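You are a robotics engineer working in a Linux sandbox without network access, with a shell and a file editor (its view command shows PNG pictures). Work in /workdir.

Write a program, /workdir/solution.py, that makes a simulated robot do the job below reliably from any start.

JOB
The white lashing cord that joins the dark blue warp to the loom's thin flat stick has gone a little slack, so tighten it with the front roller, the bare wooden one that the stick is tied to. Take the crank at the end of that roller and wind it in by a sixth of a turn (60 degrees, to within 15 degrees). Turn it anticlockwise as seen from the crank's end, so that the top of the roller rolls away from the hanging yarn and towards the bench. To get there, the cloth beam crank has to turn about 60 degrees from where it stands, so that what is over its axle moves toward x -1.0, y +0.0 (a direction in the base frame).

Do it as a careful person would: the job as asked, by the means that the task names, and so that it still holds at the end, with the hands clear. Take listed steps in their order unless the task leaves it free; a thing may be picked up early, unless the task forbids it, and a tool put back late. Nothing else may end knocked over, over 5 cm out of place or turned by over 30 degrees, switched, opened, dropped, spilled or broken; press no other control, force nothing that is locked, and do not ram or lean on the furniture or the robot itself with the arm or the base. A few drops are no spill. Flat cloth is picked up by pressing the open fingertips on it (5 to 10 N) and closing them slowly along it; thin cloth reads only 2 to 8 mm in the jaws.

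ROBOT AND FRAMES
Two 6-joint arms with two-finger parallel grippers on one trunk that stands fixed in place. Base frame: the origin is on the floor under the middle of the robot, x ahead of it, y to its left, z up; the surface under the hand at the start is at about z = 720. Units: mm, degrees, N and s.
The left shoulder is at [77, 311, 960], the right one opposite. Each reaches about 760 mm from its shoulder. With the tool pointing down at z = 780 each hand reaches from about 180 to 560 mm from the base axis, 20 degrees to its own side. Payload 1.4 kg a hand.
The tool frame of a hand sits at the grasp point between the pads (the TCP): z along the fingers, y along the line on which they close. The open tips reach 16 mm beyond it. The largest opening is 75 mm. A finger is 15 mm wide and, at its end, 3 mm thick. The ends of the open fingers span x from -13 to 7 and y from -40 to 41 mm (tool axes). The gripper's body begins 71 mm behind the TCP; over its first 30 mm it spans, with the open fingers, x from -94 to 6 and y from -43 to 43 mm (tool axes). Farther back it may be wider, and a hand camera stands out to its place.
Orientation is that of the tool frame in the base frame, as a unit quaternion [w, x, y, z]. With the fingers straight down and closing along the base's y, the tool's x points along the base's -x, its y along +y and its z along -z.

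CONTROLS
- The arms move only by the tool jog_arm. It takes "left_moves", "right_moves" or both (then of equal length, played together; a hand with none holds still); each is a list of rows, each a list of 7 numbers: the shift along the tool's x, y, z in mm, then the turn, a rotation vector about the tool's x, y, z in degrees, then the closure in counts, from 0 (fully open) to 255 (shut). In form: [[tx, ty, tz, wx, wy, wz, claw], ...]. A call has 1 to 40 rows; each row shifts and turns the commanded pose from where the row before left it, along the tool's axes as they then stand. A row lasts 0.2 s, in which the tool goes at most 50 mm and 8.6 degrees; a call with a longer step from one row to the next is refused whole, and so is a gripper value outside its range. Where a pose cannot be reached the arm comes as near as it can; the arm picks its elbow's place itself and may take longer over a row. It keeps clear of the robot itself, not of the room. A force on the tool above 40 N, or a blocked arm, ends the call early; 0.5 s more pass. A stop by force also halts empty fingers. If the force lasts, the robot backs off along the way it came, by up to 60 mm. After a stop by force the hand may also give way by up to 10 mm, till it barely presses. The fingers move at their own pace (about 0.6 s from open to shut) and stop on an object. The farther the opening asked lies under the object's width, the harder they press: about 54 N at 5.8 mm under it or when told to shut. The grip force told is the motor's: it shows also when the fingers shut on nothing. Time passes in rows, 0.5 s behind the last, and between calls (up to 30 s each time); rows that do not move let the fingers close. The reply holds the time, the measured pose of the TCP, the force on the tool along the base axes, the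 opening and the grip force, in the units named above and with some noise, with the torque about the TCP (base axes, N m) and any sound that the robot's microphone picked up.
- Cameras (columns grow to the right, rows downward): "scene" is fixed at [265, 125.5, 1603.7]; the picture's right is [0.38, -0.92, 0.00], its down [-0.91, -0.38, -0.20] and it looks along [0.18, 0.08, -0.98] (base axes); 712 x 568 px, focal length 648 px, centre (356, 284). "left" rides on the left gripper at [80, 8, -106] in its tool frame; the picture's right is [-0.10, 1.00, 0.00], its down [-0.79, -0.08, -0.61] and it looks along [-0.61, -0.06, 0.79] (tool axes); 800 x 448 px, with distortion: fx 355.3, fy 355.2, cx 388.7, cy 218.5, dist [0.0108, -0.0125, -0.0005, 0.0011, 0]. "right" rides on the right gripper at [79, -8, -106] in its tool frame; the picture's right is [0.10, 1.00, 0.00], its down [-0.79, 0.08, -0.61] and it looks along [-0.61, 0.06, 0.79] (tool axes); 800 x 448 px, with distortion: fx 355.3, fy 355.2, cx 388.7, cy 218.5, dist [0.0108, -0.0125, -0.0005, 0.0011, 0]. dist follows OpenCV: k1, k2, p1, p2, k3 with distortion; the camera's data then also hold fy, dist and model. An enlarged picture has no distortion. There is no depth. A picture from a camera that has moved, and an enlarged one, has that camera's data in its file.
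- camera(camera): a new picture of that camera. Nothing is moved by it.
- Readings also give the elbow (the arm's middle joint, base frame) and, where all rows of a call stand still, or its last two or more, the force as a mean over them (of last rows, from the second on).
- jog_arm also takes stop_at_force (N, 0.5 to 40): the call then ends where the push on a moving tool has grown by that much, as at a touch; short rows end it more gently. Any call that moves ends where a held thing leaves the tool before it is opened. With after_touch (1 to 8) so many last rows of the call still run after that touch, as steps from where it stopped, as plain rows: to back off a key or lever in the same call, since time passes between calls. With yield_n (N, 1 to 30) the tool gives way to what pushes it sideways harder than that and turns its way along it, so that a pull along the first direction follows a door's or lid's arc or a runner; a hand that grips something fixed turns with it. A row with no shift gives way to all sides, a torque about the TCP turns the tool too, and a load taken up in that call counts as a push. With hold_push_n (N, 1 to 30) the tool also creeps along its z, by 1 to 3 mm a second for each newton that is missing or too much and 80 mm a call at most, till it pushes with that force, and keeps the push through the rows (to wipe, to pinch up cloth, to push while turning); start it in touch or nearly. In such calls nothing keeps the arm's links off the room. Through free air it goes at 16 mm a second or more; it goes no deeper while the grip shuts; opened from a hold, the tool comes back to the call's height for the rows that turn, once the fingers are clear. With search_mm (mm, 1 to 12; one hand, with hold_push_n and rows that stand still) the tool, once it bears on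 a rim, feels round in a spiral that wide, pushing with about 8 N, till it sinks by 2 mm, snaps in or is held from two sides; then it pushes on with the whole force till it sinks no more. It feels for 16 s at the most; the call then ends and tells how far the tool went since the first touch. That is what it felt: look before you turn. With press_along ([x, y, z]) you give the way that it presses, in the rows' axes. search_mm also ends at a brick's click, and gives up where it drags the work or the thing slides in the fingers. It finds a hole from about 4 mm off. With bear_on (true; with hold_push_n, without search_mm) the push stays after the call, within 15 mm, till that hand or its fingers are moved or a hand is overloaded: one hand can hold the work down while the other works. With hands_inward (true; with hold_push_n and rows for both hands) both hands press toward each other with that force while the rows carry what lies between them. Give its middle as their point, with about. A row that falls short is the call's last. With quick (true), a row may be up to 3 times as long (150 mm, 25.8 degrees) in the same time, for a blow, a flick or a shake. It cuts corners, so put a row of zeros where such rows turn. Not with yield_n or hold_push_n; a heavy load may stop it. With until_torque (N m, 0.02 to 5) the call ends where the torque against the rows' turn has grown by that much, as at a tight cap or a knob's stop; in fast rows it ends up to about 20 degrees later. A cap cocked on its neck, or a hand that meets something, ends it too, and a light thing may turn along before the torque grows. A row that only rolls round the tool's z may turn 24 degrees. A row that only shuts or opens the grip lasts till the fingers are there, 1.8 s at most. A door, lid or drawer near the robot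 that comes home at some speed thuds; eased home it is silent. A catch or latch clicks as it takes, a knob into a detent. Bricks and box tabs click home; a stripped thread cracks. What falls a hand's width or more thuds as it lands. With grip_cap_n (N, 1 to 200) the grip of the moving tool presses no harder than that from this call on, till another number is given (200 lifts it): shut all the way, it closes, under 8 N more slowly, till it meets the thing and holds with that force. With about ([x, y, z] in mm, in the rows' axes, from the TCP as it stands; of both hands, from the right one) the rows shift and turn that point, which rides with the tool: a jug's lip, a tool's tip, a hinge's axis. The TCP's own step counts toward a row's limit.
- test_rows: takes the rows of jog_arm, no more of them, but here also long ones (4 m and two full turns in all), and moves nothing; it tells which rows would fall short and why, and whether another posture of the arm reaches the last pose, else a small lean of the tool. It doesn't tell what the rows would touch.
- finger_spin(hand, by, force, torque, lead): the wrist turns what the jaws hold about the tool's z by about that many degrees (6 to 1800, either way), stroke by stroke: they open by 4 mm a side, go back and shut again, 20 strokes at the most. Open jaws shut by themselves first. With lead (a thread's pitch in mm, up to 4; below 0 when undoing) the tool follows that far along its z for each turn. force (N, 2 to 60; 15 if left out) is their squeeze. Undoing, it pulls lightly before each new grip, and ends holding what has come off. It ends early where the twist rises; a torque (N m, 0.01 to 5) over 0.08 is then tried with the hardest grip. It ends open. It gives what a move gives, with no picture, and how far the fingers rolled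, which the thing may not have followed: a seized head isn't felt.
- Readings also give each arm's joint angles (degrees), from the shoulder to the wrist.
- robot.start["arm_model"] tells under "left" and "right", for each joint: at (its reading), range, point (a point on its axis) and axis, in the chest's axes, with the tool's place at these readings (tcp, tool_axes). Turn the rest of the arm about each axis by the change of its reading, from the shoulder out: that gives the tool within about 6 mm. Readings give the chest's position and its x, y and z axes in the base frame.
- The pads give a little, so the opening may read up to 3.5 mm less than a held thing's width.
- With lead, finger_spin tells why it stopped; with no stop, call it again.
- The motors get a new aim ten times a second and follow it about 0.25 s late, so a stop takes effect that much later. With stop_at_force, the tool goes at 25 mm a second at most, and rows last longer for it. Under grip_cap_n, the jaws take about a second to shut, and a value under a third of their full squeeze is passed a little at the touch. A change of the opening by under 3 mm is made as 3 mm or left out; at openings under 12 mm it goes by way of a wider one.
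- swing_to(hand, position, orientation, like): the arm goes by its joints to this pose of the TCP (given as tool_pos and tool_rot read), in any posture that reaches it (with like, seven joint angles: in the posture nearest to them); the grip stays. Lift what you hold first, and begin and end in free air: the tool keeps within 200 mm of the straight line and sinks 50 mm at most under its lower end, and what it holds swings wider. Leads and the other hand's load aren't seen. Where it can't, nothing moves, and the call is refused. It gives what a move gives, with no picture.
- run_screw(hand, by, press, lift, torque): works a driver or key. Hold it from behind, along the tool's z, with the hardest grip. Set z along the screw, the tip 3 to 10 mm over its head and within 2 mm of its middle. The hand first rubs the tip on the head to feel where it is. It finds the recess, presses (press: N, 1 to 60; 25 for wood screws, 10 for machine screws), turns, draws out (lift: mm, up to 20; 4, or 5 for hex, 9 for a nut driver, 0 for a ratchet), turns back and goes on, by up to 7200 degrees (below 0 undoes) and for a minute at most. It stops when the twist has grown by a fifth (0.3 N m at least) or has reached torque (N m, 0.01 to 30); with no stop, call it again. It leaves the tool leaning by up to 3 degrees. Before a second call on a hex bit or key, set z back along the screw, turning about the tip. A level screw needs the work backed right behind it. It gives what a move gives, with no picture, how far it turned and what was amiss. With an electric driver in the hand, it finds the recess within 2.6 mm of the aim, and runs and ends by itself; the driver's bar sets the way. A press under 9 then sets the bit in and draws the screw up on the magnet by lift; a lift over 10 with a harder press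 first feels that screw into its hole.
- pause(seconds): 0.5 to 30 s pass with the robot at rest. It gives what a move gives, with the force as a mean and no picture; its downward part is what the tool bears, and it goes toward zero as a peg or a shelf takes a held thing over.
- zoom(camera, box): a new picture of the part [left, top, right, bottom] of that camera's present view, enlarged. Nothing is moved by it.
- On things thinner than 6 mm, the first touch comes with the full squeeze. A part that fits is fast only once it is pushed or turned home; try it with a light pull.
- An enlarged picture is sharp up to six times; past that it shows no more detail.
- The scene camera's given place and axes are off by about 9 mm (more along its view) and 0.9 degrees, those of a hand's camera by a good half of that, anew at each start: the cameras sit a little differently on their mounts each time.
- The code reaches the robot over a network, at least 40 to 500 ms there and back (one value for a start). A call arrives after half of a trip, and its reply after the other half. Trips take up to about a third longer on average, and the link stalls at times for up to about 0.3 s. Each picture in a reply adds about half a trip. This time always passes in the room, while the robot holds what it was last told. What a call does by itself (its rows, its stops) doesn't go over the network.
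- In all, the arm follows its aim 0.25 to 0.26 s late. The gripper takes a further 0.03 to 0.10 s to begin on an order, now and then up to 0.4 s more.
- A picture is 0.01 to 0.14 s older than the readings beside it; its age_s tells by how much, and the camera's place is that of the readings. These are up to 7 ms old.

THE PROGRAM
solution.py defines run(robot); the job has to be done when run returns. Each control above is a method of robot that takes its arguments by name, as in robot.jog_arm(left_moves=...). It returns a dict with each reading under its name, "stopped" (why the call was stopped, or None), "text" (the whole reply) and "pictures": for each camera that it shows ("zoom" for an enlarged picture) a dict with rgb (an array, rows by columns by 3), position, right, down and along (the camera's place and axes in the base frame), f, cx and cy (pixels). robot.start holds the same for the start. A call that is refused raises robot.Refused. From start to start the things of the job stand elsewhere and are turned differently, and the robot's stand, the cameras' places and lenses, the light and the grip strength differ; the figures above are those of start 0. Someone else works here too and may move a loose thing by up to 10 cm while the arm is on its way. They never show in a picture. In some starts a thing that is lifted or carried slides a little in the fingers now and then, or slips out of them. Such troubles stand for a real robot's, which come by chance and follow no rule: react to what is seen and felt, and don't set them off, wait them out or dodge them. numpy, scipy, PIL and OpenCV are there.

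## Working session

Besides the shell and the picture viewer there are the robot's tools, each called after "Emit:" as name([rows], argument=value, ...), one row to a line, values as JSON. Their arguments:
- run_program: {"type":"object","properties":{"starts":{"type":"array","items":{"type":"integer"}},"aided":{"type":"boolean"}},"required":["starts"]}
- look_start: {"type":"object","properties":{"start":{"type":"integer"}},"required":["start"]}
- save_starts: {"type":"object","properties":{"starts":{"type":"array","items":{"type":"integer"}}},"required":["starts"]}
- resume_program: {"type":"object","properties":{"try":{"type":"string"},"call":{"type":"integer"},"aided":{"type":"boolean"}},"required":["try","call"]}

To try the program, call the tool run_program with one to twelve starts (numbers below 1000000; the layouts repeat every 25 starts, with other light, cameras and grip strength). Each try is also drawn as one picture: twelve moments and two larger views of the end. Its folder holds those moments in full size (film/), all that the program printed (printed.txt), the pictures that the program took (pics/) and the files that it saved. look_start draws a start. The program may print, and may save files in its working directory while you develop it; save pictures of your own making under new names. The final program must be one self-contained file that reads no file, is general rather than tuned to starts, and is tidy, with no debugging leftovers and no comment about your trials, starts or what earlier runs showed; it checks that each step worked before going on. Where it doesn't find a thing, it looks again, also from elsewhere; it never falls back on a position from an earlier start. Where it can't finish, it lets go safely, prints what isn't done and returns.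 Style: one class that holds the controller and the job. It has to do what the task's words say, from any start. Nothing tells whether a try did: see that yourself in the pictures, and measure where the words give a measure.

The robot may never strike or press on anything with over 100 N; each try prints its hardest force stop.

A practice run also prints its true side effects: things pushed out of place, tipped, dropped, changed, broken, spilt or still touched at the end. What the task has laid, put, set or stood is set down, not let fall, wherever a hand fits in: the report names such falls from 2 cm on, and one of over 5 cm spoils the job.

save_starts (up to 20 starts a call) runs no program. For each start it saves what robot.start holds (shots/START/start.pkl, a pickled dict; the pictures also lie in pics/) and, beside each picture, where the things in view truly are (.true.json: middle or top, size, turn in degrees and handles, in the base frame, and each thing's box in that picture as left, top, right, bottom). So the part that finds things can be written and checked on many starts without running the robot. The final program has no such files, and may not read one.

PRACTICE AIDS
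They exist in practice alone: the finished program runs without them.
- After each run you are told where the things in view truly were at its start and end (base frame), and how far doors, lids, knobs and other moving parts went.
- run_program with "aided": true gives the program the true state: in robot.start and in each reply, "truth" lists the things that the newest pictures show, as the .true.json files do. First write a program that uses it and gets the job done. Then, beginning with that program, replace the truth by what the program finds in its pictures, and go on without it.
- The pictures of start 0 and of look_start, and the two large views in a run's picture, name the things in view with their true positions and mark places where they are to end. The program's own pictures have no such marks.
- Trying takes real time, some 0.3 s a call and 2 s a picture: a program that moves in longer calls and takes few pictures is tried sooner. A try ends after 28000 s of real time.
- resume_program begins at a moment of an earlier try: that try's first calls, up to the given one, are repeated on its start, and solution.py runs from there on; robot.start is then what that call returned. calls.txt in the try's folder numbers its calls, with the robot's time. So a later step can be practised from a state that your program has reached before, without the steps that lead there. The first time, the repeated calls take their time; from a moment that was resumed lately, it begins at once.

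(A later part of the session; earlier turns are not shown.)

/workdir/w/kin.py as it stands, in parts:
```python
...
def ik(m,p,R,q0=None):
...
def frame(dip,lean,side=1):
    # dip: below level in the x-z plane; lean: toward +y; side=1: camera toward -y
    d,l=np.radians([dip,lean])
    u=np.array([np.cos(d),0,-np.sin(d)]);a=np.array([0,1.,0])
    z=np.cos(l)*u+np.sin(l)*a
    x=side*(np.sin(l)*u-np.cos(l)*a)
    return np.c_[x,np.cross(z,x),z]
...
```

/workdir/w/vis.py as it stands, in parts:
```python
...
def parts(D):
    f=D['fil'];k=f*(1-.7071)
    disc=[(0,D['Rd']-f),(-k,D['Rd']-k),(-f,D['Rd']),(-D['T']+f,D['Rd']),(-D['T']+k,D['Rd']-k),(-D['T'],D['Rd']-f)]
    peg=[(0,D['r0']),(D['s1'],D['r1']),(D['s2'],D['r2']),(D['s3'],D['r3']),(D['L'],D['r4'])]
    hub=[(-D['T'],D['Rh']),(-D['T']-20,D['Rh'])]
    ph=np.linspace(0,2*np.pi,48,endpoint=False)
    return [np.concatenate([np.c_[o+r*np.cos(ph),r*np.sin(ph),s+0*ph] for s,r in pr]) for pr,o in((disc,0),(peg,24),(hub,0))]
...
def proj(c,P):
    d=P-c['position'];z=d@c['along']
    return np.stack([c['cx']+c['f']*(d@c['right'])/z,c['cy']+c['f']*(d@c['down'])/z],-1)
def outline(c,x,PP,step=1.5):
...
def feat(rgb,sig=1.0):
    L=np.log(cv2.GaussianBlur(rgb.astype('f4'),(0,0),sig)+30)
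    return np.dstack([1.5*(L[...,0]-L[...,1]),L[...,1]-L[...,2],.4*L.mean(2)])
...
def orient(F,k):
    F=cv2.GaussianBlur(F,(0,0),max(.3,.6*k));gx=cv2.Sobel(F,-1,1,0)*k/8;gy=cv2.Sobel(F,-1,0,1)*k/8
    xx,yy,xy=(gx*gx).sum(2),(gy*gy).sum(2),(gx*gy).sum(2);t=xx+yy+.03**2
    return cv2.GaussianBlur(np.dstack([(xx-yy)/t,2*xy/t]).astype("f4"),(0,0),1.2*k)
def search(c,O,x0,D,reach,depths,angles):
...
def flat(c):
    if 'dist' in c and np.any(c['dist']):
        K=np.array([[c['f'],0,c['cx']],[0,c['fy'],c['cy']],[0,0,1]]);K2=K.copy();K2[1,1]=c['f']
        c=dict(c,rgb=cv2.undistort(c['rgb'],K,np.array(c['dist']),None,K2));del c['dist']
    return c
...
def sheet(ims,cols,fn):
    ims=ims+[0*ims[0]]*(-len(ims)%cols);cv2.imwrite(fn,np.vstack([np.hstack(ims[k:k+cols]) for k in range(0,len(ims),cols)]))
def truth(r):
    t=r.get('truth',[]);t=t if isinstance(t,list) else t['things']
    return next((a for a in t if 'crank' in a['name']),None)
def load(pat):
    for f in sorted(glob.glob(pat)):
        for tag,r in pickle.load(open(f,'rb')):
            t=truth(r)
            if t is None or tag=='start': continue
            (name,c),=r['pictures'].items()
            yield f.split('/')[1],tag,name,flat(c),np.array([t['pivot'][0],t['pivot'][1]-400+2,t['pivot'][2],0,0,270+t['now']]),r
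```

```bash
cd /workdir && cat > w/t7.py <<'E'
import sys;sys.path.insert(0,'w')
from vis import *
import json,time
D=pickle.load(open('w/D.pkl','rb'));ims=[]
for i in range(25):
    s=pickle.load(open(f'shots/{i}/start.pkl','rb'));c=flat(s['pictures']['scene'])
    t=truth({'truth':json.load(open(f'shots/{i}/pics/000_scene.true.json'))});xt=np.array([t['pivot'][0],t['pivot'][1]-398,t['pivot'][2],0,0,210])
    t0=time.time();F=feat(c['rgb'],.7);k=c['f']/((np.array([640,0,670])-c['position'])@c['along']);O=orient(F,k)
    C=[]
    for X in (540,640,740):
        for Y in (-250,-150,-50,50,150):
            C+=search(c,O,np.array([X,Y,670,0,0,0.]),D,55,(0,),range(0,360,15))[:3]
    C.sort(key=lambda b:-b[0]);K=[]
    for sc,x in C:
        if all(np.linalg.norm(x[:3]-y[:3])>25 for _,y in K): K.append((sc,x))
    d=[np.linalg.norm(proj(c,x[:3])-proj(c,xt[:3]))/k for _,x in K]
    r=int(np.argmin(d))
    print(i,'rank',r,round(d[r],1),K[r][1][5],np.array([a for a,_ in K[:4]]),round(time.time()-t0,1),proj(c,xt[:3]),round(k,2))
E
python3 w/t7.py
```

```text
0 rank 0 9.8 210.0 [0.6  0.32 0.32 0.32] 0.7 [526.71 213.23] 0.67
1 rank 0 23.7 210.0 [0.57 0.42 0.36 0.34] 0.6 [507.28 243.01] 0.58
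2 rank 0 22.9 210.0 [0.63 0.37 0.3  0.29] 0.6 [425.92 219.05] 0.57
3 rank 0 17.1 195.0 [0.61 0.35 0.33 0.25] 0.6 [506.1  226.97] 0.58
4 rank 0 9.8 210.0 [0.64 0.38 0.35 0.3 ] 0.7 [253.41 248.5 ] 0.7
5 rank 0 8.1 210.0 [0.62 0.37 0.36 0.33] 0.6 [372.37 437.38] 0.54
6 rank 6 15.9 90.0 [0.33 0.33 0.33 0.32] 0.6 [275.66 318.21] 0.57
7 rank 0 16.9 210.0 [0.56 0.38 0.35 0.32] 0.6 [533.43 327.51] 0.54
8 rank 0 7.9 210.0 [0.66 0.38 0.26 0.25] 0.6 [377.9 255.1] 0.57
9 rank 1 14.6 285.0 [0.7  0.39 0.34 0.3 ] 0.7 [279.31 484.2 ] 0.72
10 rank 0 8.7 210.0 [0.69 0.38 0.36 0.33] 0.7 [359.1  498.76] 0.69
11 rank 8 20.7 195.0 [0.66 0.33 0.3  0.29] 0.6 [446.06 220.26] 0.56
12 rank 0 0.8 210.0 [0.63 0.4  0.32 0.31] 0.6 [461.72 133.23] 0.59
13 rank 0 6.9 210.0 [0.56 0.36 0.35 0.33] 0.6 [487.5  226.66] 0.59
14 rank 0 3.6 210.0 [0.72 0.7  0.35 0.31] 0.6 [488.72 214.08] 0.58
15 rank 0 14.1 210.0 [0.67 0.36 0.29 0.29] 0.7 [248.73 413.66] 0.64
16 rank 4 6.8 225.0 [0.65 0.36 0.3  0.24] 0.7 [489.8  420.54] 0.65
17 rank 0 24.9 210.0 [0.54 0.32 0.32 0.31] 0.6 [336.22 152.75] 0.58
18 rank 0 23.1 225.0 [0.62 0.4  0.36 0.32] 0.6 [511.76 208.38] 0.6
19 rank 0 16.6 210.0 [0.57 0.4  0.39 0.31] 0.7 [561.61 243.56] 0.72
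20 rank 0 17.4 210.0 [0.62 0.33 0.3  0.29] 0.6 [437.92 149.07] 0.54
21 rank 0 8.7 210.0 [0.6  0.38 0.31 0.3 ] 0.6 [532.87 265.89] 0.59
22 rank 0 14.4 210.0 [0.6  0.35 0.31 0.3 ] 0.7 [553.08 219.98] 0.7
23 rank 0 24.4 225.0 [0.64 0.33 0.31 0.31] 0.6 [466.4  220.69] 0.58
24 rank 0 8.6 210.0 [0.59 0.38 0.33 0.32] 0.7 [569.32 245.72] 0.71
```

```bash
cd /workdir && cat >> w/t7.py <<'E'
    if i in (6,9,11,14,16,17):
        im=np.ascontiguousarray(c['rgb'][...,::-1])
        for (sc,x),col in zip(K[:3],((0,255,0),(255,0,0),(255,0,255))):
            for q in outline(c,x,parts(D),4)[4]: cv2.circle(im,tuple(int(v) for v in np.rint(q)),1,col,-1)
            print('   ',round(sc,2),x,xt)
        cv2.drawMarker(im,tuple(int(v) for v in proj(c,xt[:3])),(0,0,255),0,8)
        cv2.putText(im,str(i),(5,25),0,.9,(0,0,255),2);ims.append(im)
sheet(ims,3,'w/a.png')
E
python3 w/t7.py | grep -B1 '^   '
```

```text
6 rank 6 15.9 90.0 [0.33 0.33 0.33 0.32] 0.6 [275.66 318.21] 0.57
    0.33 [723.8  120.43 653.32   0.     0.   150.  ] [690.   2. 665.   0.   0. 210.]
    0.33 [719.99 125.81 680.48   0.     0.   135.  ] [690.   2. 665.   0.   0. 210.]
    0.33 [702.73  45.86 678.07   0.     0.   300.  ] [690.   2. 665.   0.   0. 210.]
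--
9 rank 1 14.6 285.0 [0.7  0.39 0.34 0.3 ] 0.7 [279.31 484.2 ] 0.72
    0.7 [652.8    8.96 665.29   0.     0.   210.  ] [640.   2. 665.   0.   0. 210.]
    0.39 [626.48   8.05 675.62   0.     0.   285.  ] [640.   2. 665.   0.   0. 210.]
    0.34 [678.46 132.42 660.54   0.     0.   135.  ] [640.   2. 665.   0.   0. 210.]
--
11 rank 8 20.7 195.0 [0.66 0.33 0.3  0.29] 0.6 [446.06 220.26] 0.56
    0.66 [671.15 -23.95 679.51   0.     0.   195.  ] [690. -48. 665.   0.   0. 210.]
    0.33 [732.87 141.07 667.84   0.     0.   120.  ] [690. -48. 665.   0.   0. 210.]
    0.3 [786.67 141.75 684.56   0.     0.   180.  ] [690. -48. 665.   0.   0. 210.]
--
14 rank 0 3.6 210.0 [0.72 0.7  0.35 0.31] 0.6 [488.72 214.08] 0.58
    0.72 [695.01   3.94 654.02   0.     0.   210.  ] [690.   2. 665.   0.   0. 210.]
    0.7 [682.74   8.76 680.53   0.     0.   210.  ] [690.   2. 665.   0.   0. 210.]
    0.35 [ 524.19 -251.22  665.2     0.      0.      0.  ] [690.   2. 665.   0.   0. 210.]
--
16 rank 4 6.8 225.0 [0.65 0.36 0.3  0.24] 0.7 [489.8  420.54] 0.65
    0.65 [673.63  13.19 662.54   0.     0.   180.  ] [690.   2. 665.   0.   0. 210.]
    0.36 [687.77 138.16 666.18   0.     0.   165.  ] [690.   2. 665.   0.   0. 210.]
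    0.3 [688.11  61.33 671.36   0.     0.   225.  ] [690.   2. 665.   0.   0. 210.]
17 rank 0 24.9 210.0 [0.54 0.32 0.32 0.31] 0.6 [336.22 152.75] 0.58
    0.54 [618.88  22.72 670.42   0.     0.   210.  ] [640.   2. 665.   0.   0. 210.]
    0.32 [671.75 171.95 672.47   0.     0.   285.  ] [640.   2. 665.   0.   0. 210.]
    0.32 [ 518.43 -280.52  670.86    0.      0.      0.  ] [640.   2. 665.   0.   0. 210.]
```

View /workdir/w/a.png

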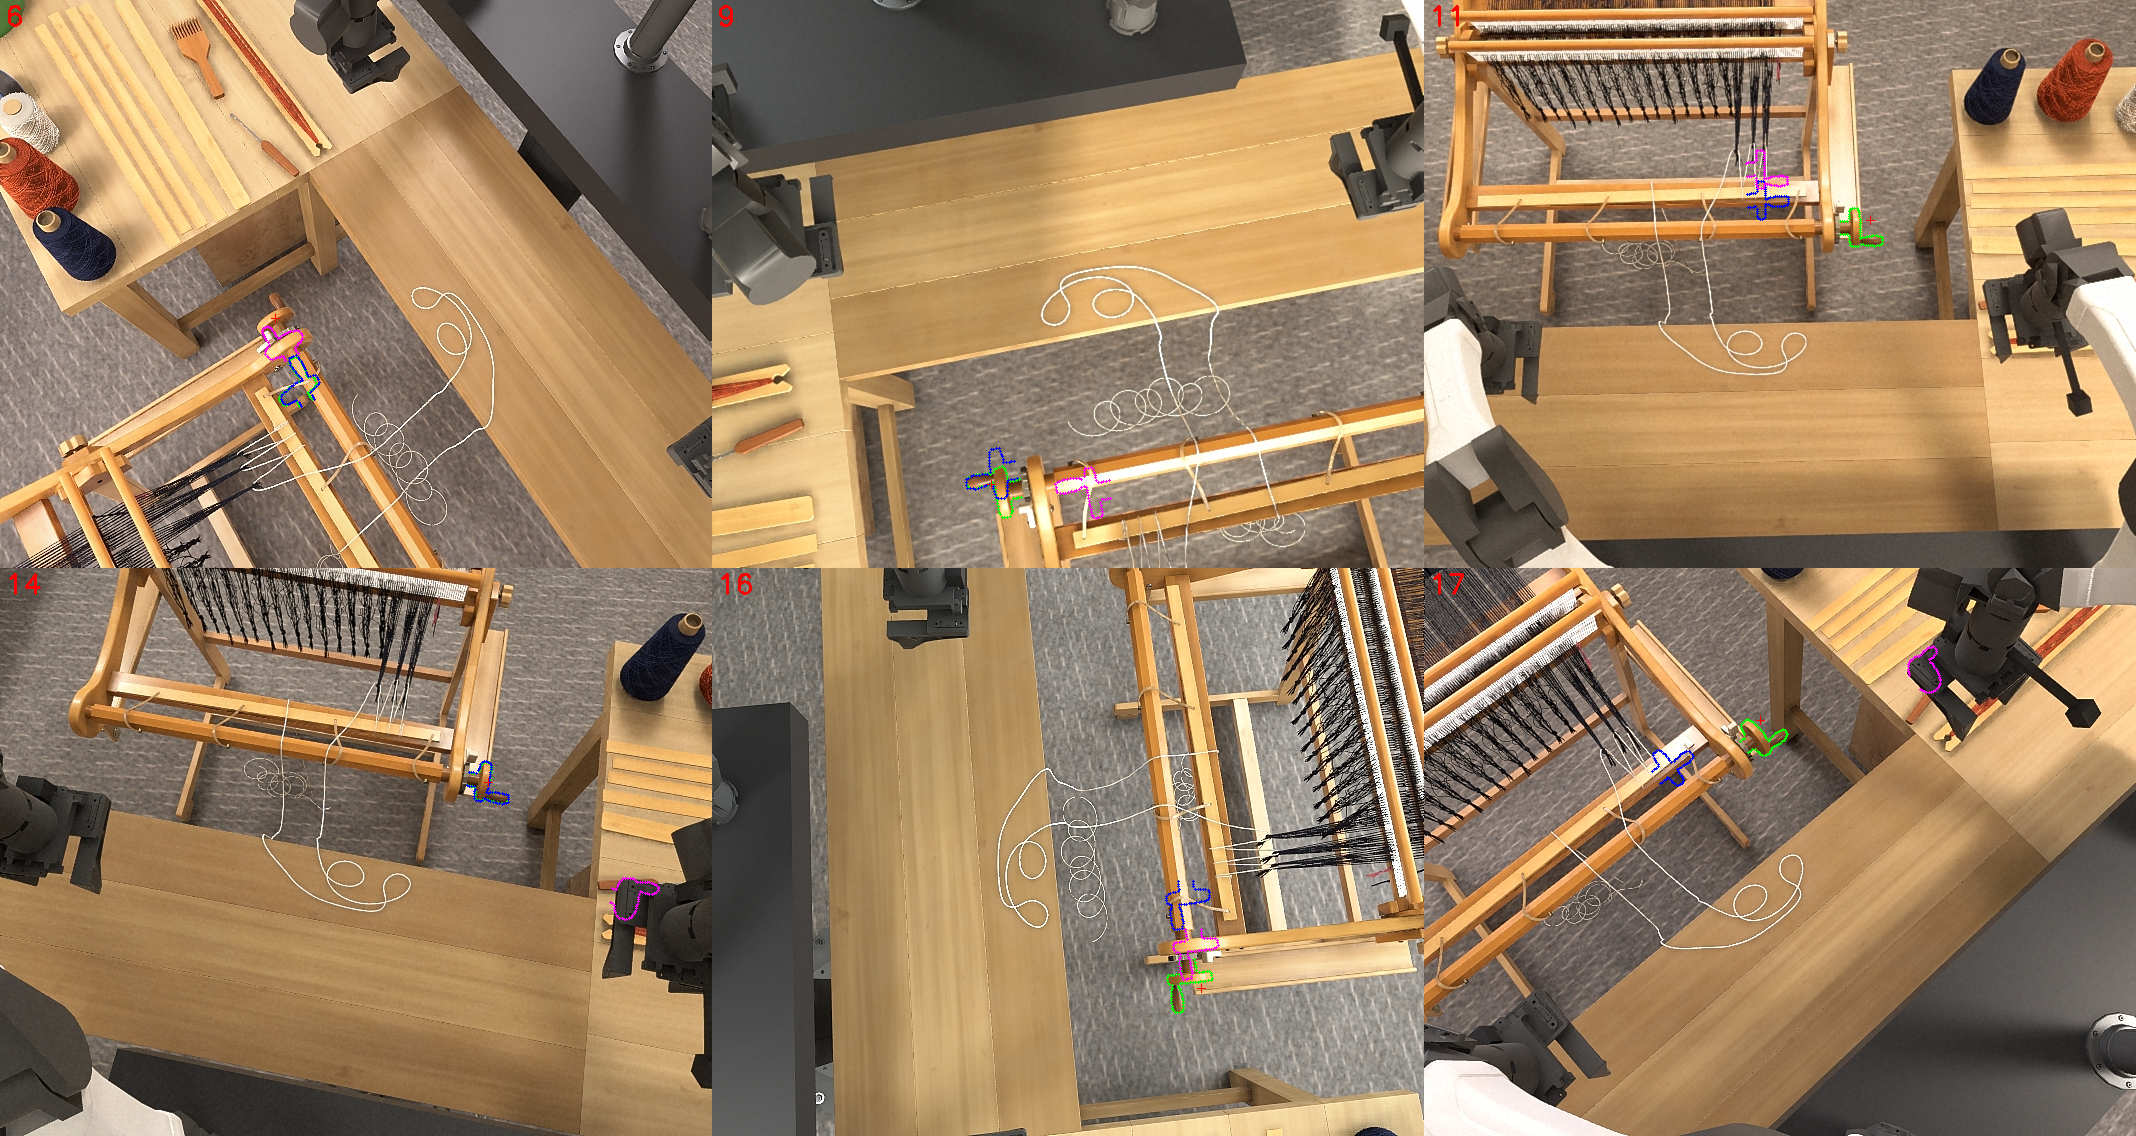

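```bash
cd /workdir && cat > w/t8.py <<'E'
import sys;sys.path.insert(0,'w')
from vis import *
import json,time
D=pickle.load(open('w/D.pkl','rb'));ims=[]
for i in (6,14):
    s=pickle.load(open(f'shots/{i}/start.pkl','rb'));c=flat(s['pictures']['scene'])
    t=truth({'truth':json.load(open(f'shots/{i}/pics/000_scene.true.json'))});xt=np.array([t['pivot'][0],t['pivot'][1]-398,t['pivot'][2],0,0,210])
    F=feat(c['rgb'],.7);k=c['f']/((np.array([640,0,670])-c['position'])@c['along']);O=orient(F,k)
    b=search(c,O,xt,D,25,(0,),range(180,260,15));print(b[:3],c['position'],c['f'])
    u,v=proj(c,xt[:3]).astype(int)
    for im in (c['rgb'][...,::-1],np.clip(128+200*(F-F[v-40:v+40,u-40:u+40].mean((0,1))),0,255).astype('u1'),np.dstack([np.clip(255*np.linalg.norm(O,axis=2),0,255).astype('u1')]*3)):
        o=cv2.resize(np.ascontiguousarray(im[v-45:v+45,u-45:u+45]),None,fx=6,fy=6,interpolation=cv2.INTER_CUBIC)
        for q in outline(c,b[0][1],parts(D),4)[4]: cv2.circle(o,tuple(int(z) for z in np.rint((q-[u-45,v-45]+.5)*6)),2,(0,255,0),-1)
        ims.append(o)
sheet(ims,3,'w/a.png')
E
python3 w/t8.py
```

```text
[(0.592512845993042, array([693.43,  -2.25, 665.55,   0.  ,   0.  , 210.  ])), (0.5203645825386047, array([694.88,  -3.21, 665.55,   0.  ,   0.  , 195.  ])), (0.5074467658996582, array([691.07,  -2.66, 666.1 ,   0.  ,   0.  , 225.  ]))] [ 721.8  302.2 1649.6] 586.6
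[(0.6987488269805908, array([689.37,   5.45, 665.  ,   0.  ,   0.  , 210.  ])), (0.6970627903938293, array([689.37,   5.45, 665.  ,   0.  ,   0.  , 225.  ])), (0.674424946308136, array([689.37,   5.45, 665.  ,   0.  ,   0.  , 195.  ]))] [ 235.6  155.2 1623.4] 593.2
```

View /workdir/w/a.png

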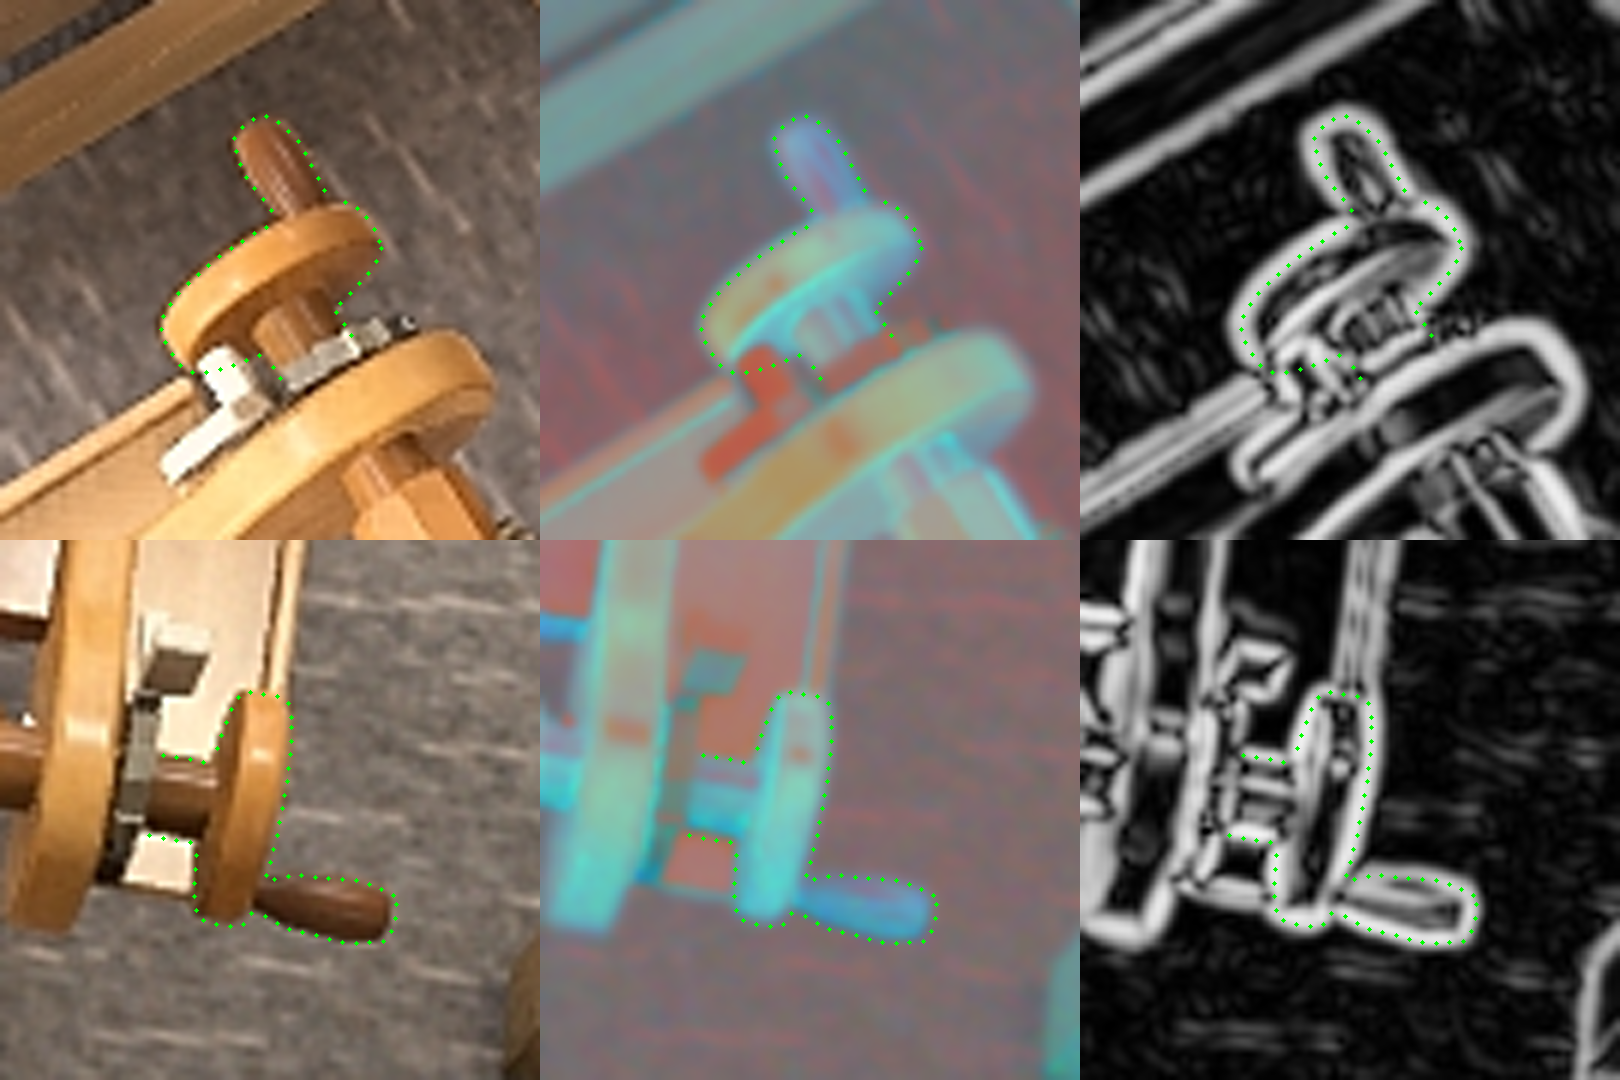

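```bash
cd /workdir && cat > w/t9.py <<'E'
import sys;sys.path.insert(0,'w')
from kin import *
m=pickle.load(open('shots/0/start.pkl','rb'))['arm_model']['right']
print(m)
for p in ([700,-26,634],[700,-76,634],[650,-26,634]):
    for lean in (4,8,12,16,20,25):
        best=None
        for dip in range(30,62):
            q,e=ik(m,np.array(p,float),frame(dip,lean,-1),[25,80,0,40,0,90,100])
            if e<.5: best=(dip,q.round())
        print(p,lean,best)
E
python3 w/t9.py; grep -rh -i "test_rows\|short" runs/*/printed.txt | head -20; cat runs/006_start6/printed.txt | cut -c1-220
```

```text
{'at': [24.09, 25.28, 0.0, 82.28, 72.05, 89.54, 23.9], 'range': [[-148.0, 173.0], [-88.0, 118.0], [0.0, 0.0], [2.0, 175.0], [-88.0, 88.0], [2.0, 178.0], [-118.0, 118.0]], 'point': [[60.0, -300.0, -40.9], [78.2, -291.8, 0.0], [78.2, -291.8, 0.0], [181.2, -245.8, 238.7], [410.9, -143.1, 222.0], [447.4, -126.8, 148.3], [411.5, -142.5, 112.7]], 'axis': [[0.0, 0.0, 1.0], [-0.4082, 0.9129, 0.0], [0.0, 0.0, 0.0], [-0.4082, 0.9129, 0.0], [-0.4082, 0.9129, 0.0], [-0.9129, -0.4082, -0.0067], [0.0029, 0.01, -0.9999]], 'slides': [False, False, False, False, False, False, False], 'tcp': [367.9, -141.4, -18.4], 'tool_axes': [[-1.0, -0.0033, -0.0029], [-0.0033, 0.9999, 0.01], [0.0029, 0.01, -0.9999]]}
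[700, -26, 634] 4 (41, array([ 23., 106.,   0.,  20.,   6., 103., 105.]))
[700, -26, 634] 8 (42, array([ 22., 107.,   0.,  18.,   7.,  98., 104.]))
[700, -26, 634] 12 (42, array([ 20., 109.,   0.,  16.,   6.,  93., 104.]))
[700, -26, 634] 16 (41, array([ 19., 111.,   0.,  14.,   5.,  89., 103.]))
[700, -26, 634] 20 (39, array([ 18., 112.,   0.,  14.,   1.,  85., 101.]))
[700, -26, 634] 25 None
[700, -76, 634] 4 (50, array([ 17., 102.,   0.,  22.,  16.,  97., 103.]))
[700, -76, 634] 8 (51, array([ 16., 106.,   0.,  14.,  20.,  92., 103.]))
[700, -76, 634] 12 (50, array([ 15., 104.,   0.,  21.,  14.,  88., 102.]))
[700, -76, 634] 16 (49, array([ 14., 104.,   0.,  22.,  11.,  83., 101.]))
[700, -76, 634] 20 (48, array([ 13., 108.,   0.,  15.,  12.,  79., 100.]))
[700, -76, 634] 25 (44, array([ 12., 108.,   0.,  20.,   3.,  74.,  99.]))
[650, -26, 634] 4 (61, array([ 23.,  99.,   0.,  23.,  30.,  97., 110.]))
[650, -26, 634] 8 (61, array([ 22.,  97.,   0.,  29.,  25.,  93., 109.]))
[650, -26, 634] 12 (61, array([ 21.,  96.,   0.,  32.,  21.,  89., 108.]))
[650, -26, 634] 16 (61, array([ 20.,  96.,   0.,  33.,  19.,  84., 107.]))
[650, -26, 634] 20 (61, array([ 19.,  97.,   0.,  32.,  17.,  80., 106.]))
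[650, -26, 634] 25 (61, array([ 17.,  99.,   0.,  29.,  17.,  74., 106.]))
      moved [41.7 -0.1 -7.6] ['right hand out of reach, approached as far as the arm can: row 2 (row 2: the arm is stretched; short by 3.0 mm and 0.0 degrees)']
      moved [40.6 -0.5 -9.5] ['right hand out of reach, approached as far as the arm can: row 2 (row 2: the arm is stretched; short by 3.0 mm and 0.0 degrees)']
      moved [40.5 -0.5 -9.8] ['right hand out of reach, approached as far as the arm can: row 1 (row 1: the arm is stretched; short by 3.0 mm and 0.0 degrees)']
      moved [40.9 -0.8 -9.1] ['right hand out of reach, approached as far as the arm can: row 2 (row 2: the arm is stretched; short by 3.0 mm and 0.0 degrees)']
over t 4.7 cmd [544.1 -16.3 800.5] err [-2.5 -0.2  4.5] rot [-0.2  0.   0.2] F [-1.3, -2.9, 2.9] gap 75.1 0.1 stop None now -60.0 1.7 pics [] {}
far t 6.4 cmd [575.4 -10.7 726.2] err [ 6.2  5.3 20.7] rot [ 1.6 -2.6 -0.2] F [-2.8, -1.8, 6.0] gap 74.9 0.1 stop None now -60.0 1.7 pics [] {}
    far -60.0 1.7
near t 8.4 cmd [626.1 -31.7 686.5] err [2.  1.7 9.8] rot [ 0.5 -1.1 -0.1] F [-7.9, -2.9, 5.5] gap 75.1 0.0 stop None now -60.0 1.7 pics [] {}
set t 9.7 cmd [627.6 -32.4 676.3] err [2.4 2.  5.7] rot [ 0.3 -0.8 -0.1] F [-5.0, -1.9, 3.3] gap 75.1 0.0 stop None now -60.0 1.7 pics [] {}
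    near -60.0 1.7
in t 12.6 cmd [666.6 -25.5 645.8] err [1.8 4.4 9.3] rot [ 0.4 -1.  -0.2] F [-7.5, -1.7, 4.5] gap 75.1 0.0 stop None now -60.0 1.7 pics [] {}
set t 13.6 cmd [667.1 -27.8 644.1] err [2.5 4.4 8.7] rot [ 0.4 -0.9 -0.1] F [-9.5, -4.3, 5.6] gap 75.1 0.1 stop None now -60.0 1.7 pics [] {}
    in -60.0 1.7
grip t 20.3 cmd [667.1 -27.8 644.1] err [ 8.9  5.3 16.8] rot [ 1.2 -2.5 -0.3] F [0.0, 1.2, 1.2] gap 17.1 16.6 stop None now -60.1 1.7 pics [] {}
    held -60.1 1.7
wind t 22.2 cmd [669.9 -27.8 640. ] err [ 6.7  4.7 19. ] rot [ 1.  -1.9 -0.3] F [-8.2, -3.1, 6.4] gap 17.1 17.6 stop None now -58.0 2.8 pics [] {}
      moved [ 0.6 -0.6 -1.9] []
wind t 24.1 cmd [673.  -27.8 636. ] err [ 7.1  4.9 19.4] rot [ 0.9 -2.  -0.2] F [-5.1, -1.8, 5.1] gap 16.7 16.5 stop None now -49.3 6.2 pics [] {}
      moved [ 4.1 -0.4 -5.5] []
wind t 25.4 cmd [676.5 -27.8 632.5] err [ 8.3  5.1 20.6] rot [ 0.9 -2.5 -0.2] F [-9.4, -3.6, 7.2] gap 16.7 16.1 stop None now -41.3 0.1 pics [] {}
      moved [ 8.8 -0.2 -7.8] []
    w2 -41.3 0.1
wind t 27.7 cmd [680.6 -27.8 629.6] err [ 9.6  5.1 22.2] rot [ 1.  -2.6 -0.1] F [-8.2, -2.4, 6.3] gap 16.6 16.4 stop None now -33.5 3.8 pics [] {}
      moved [14.2 -0.2 -9.1] []
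wind t 29.1 cmd [685.  -27.8 627.2] err [ 9.4  5.8 23.4] rot [ 1.  -2.5 -0.1] F [-14.6, -6.5, 10.5] gap 16.4 16.0 stop None now -27.9 5.9 pics [] {}
      moved [ 18.4   0.5 -10.3] []
wind t 30.4 cmd [689.6 -27.8 625.2] err [10.3  5.2 24.6] rot [ 0.9 -2.7 -0.2] F [-14.1, -6.0, 10.6] gap 16.4 16.2 stop None now -21.7 -0.0 pics [] {}
      moved [ 23.9  -0.1 -11.1] []
    w5 -21.4 -0.0
wind t 32.8 cmd [694.4 -27.8 623.8] err [11.8  6.2 26.9] rot [ 1.2 -3.  -0.1] F [2.3, 0.4, 1.3] gap 16.2 16.6 stop None now -14.8 1.9 pics [] {}
      moved [ 30.2   0.9 -10.2] []
wind t 34.1 cmd [696.3 -27.8 623.5] err [12.8  5.7 27.1] rot [ 1.1 -3.1 -0.1] F [-9.4, -4.3, 7.4] gap 16.0 15.9 stop None now -12.2 3.2 pics [] {}
      moved [ 33.1   0.4 -10.3] []
wind t 35.4 cmd [698.3 -27.8 623.2] err [13.8  6.5 28.2] rot [ 1.3 -3.6 -0.2] F [-6.7, -3.1, 7.2] gap 16.0 16.2 stop None now -9.1 4.6 pics [] {}
      moved [36.1  1.2 -9.5] []
    w8 -9.1 4.6
wind t 37.2 cmd [700.3 -27.8 623.1] err [14.1  6.1 28.9] rot [ 1.3 -3.8 -0.2] F [-4.6, -2.7, 5.4] gap 16.0 16.0 stop None now -8.3 4.9 pics [] {}
      moved [38.4  0.8 -8.9] []
wind t 38.5 cmd [702.3 -27.8 623. ] err [13.7  5.9 29.5] rot [ 1.3 -3.8 -0.2] F [-2.3, -0.8, 4.6] gap 16.0 16.3 stop None now -8.2 5.0 pics [] {}
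      moved [40.   0.6 -8.4] []
wind t 39.8 cmd [704.3 -27.8 622.8] err [12.5  6.  29.8] rot [ 1.5 -4.1 -0.2] F [2.5, 1.3, -0.4] gap 16.0 16.3 stop None now -8.2 5.0 pics [] {}
      moved [40.8  0.7 -8.3] []
    w11 -8.2 5.0
wind t 41.6 cmd [706.3 -27.8 622.7] err [11.1  5.6 30.5] rot [ 1.6 -4.3 -0.3] F [1.5, 0.0, 1.0] gap 16.0 16.4 stop None now -7.4 5.3 pics [] {}
      moved [41.4  0.3 -7.7] []
wind t 42.9 cmd [708.3 -27.8 622.6] err [ 9.4  5.2 30.7] rot [ 1.7 -4.5 -0.4] F [1.7, -0.4, 0.0] gap 16.0 15.8 stop None now -7.2 5.3 pics [] {}
      moved [41.7 -0.1 -7.6] ['right hand out of reach, approached as far as the arm can: row 2 (row 2: the arm is stretched; short by 3.0 mm and 0.0 degrees)']
wind t 44.2 cmd [710.3 -27.8 622.6] err [ 7.5  4.8 30.4] rot [ 1.6 -4.3 -0.5] F [2.4, 2.0, 0.4] gap 16.0 16.1 stop None now -7.7 5.1 pics [] {}
      moved [41.8 -0.5 -7.9] []
    w14 -7.7 5.1
wind t 46.1 cmd [712.3 -27.8 622.5] err [ 4.3  4.8 28.9] rot [ 1.6 -4.  -0.4] F [0.5, 0.7, 2.2] gap 16.0 16.0 stop None now -8.1 5.0 pics [] {}
      moved [40.6 -0.5 -9.5] ['right hand out of reach, approached as far as the arm can: row 2 (row 2: the arm is stretched; short by 3.0 mm and 0.0 degrees)']
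wind t 47.4 cmd [714.3 -27.8 622.4] err [ 3.6  4.5 31.1] rot [ 1.9 -4.2 -0.3] F [2.3, 1.1, 0.1] gap 16.0 16.3 stop None now -7.8 5.1 pics [] {}
      moved [41.9 -0.8 -7.4] []
wind t 48.7 cmd [716.3 -27.8 622.3] err [ 1.4  4.4 30.8] rot [ 1.9 -4.2 -0.3] F [1.0, 1.3, 1.4] gap 16.0 16.7 stop None now -7.8 5.1 pics [] {}
      moved [41.7 -0.9 -7.8] []
    w17 -7.8 5.1
wind t 50.5 cmd [718.3 -27.8 622.2] err [-1.8  4.7 28.8] rot [ 1.8 -3.7 -0.2] F [0.4, 1.2, 1.1] gap 16.0 16.1 stop None now -8.9 4.7 pics [] {}
      moved [40.5 -0.6 -9.9] []
wind t 51.6 cmd [720.3 -27.8 622. ] err [-3.8  4.8 29.1] rot [ 1.8 -3.7 -0.2] F [0.1, 0.8, 0.7] gap 16.0 16.6 stop None now -8.9 4.7 pics [] {}
      moved [40.5 -0.5 -9.8] ['right hand out of reach, approached as far as the arm can: row 1 (row 1: the arm is stretched; short by 3.0 mm and 0.0 degrees)']
wind t 52.9 cmd [722.3 -27.8 621.9] err [-5.4  4.4 29.6] rot [ 1.9 -3.7 -0.1] F [0.3, -0.1, 3.4] gap 16.0 15.8 stop None now -8.9 4.7 pics [] {}
      moved [40.9 -0.9 -9.4] []
    w20 -8.9 4.7
wind t 54.7 cmd [724.3 -27.8 621.8] err [-7.4  4.5 30. ] rot [ 1.8 -3.8 -0.1] F [-0.7, 0.5, 1.9] gap 16.0 16.2 stop None now -8.9 4.7 pics [] {}
      moved [40.9 -0.8 -9.1] ['right hand out of reach, approached as far as the arm can: row 2 (row 2: the arm is stretched; short by 3.0 mm and 0.0 degrees)']
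wind t 56.0 cmd [726.3 -27.8 621.6] err [-9.4  4.4 30.5] rot [ 1.9 -3.6 -0.1] F [0.8, 1.7, 0.3] gap 16.0 16.4 stop None now -9.2 4.6 pics [] {}
      moved [40.9 -0.9 -8.8] []
wind t 57.3 cmd [728.3 -27.8 621.5] err [-11.4   4.4  30.6] rot [ 1.9 -3.6 -0.1] F [1.7, 2.6, 0.7] gap 16.0 16.5 stop None now -9.2 4.6 pics [] {}
      moved [40.9 -0.9 -8.8] []
    w23 -9.2 4.6
    wound -9.2 4.6
grip t 60.3 cmd [728.3 -27.8 621.5] err [-21.2  -2.3  12.1] rot [ 0.3 -0.2 -0.2] F [-2.4, -0.4, 2.2] gap 74.5 0.0 stop None now -9.0 4.6 pics [] {}
    open -9.0 4.6
pause t 69.8 cmd [728.3 -27.8 621.5] err [-21.2  -2.3  12.1] rot [ 0.3 -0.2 -0.2] F [-3.1, -0.6, 3.1] gap 74.5 0.1 stop None now -9.0 4.6 pics [] {}
out t 71.2 cmd [712.6 -30.6 633.7] err [-25.1  -3.2  -3.5] rot [ 0.1  1.2 -0.2] F [12.2, 6.1, -9.4] gap 74.5 0.0 stop None now -10.3 4.1 pics [] {}
out t 72.5 cmd [697.  -33.3 645.9] err [-24.   -4.   -1.7] rot [ 0.2  1.1 -0.1] F [10.6, 4.5, -7.8] gap 74.5 0.1 stop None now -10.3 4.1 pics [] {}
out t 73.8 cmd [681.4 -36.1 658.1] err [-23.9  -6.2  -3.4] rot [-0.   1.3 -0.1] F [7.7, 3.5, -6.4] gap 74.5 0.0 stop None now -10.3 4.1 pics [] {}
out t 75.2 cmd [665.8 -38.9 670.3] err [-23.4  -7.1  -3.7] rot [-0.   1.4  0.1] F [7.6, 2.5, -7.1] gap 74.5 0.1 stop None now -10.3 4.1 pics [] {}
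    out -10.3 4.1
far t 77.7 cmd [575.4 -10.7 726.2] err [ 10.1 -26.1  20.9] rot [ 0.5 -5.  -4.9] F [14.4, 1.5, -9.9] gap 74.5 0.1 stop None now -10.3 4.1 pics [] {}
    far1 -10.3 4.1
away t 79.6 cmd [ 512.9 -111.8  834.9] err [ 75.   70.7 -80.1] rot [ 1.7 -7.5 -6.1] F [0.3, -0.8, 0.0] gap 74.5 0.0 stop stopped in row 2 (right hand): the force on the tool passed its limit at 41 N (the readings are fro
```

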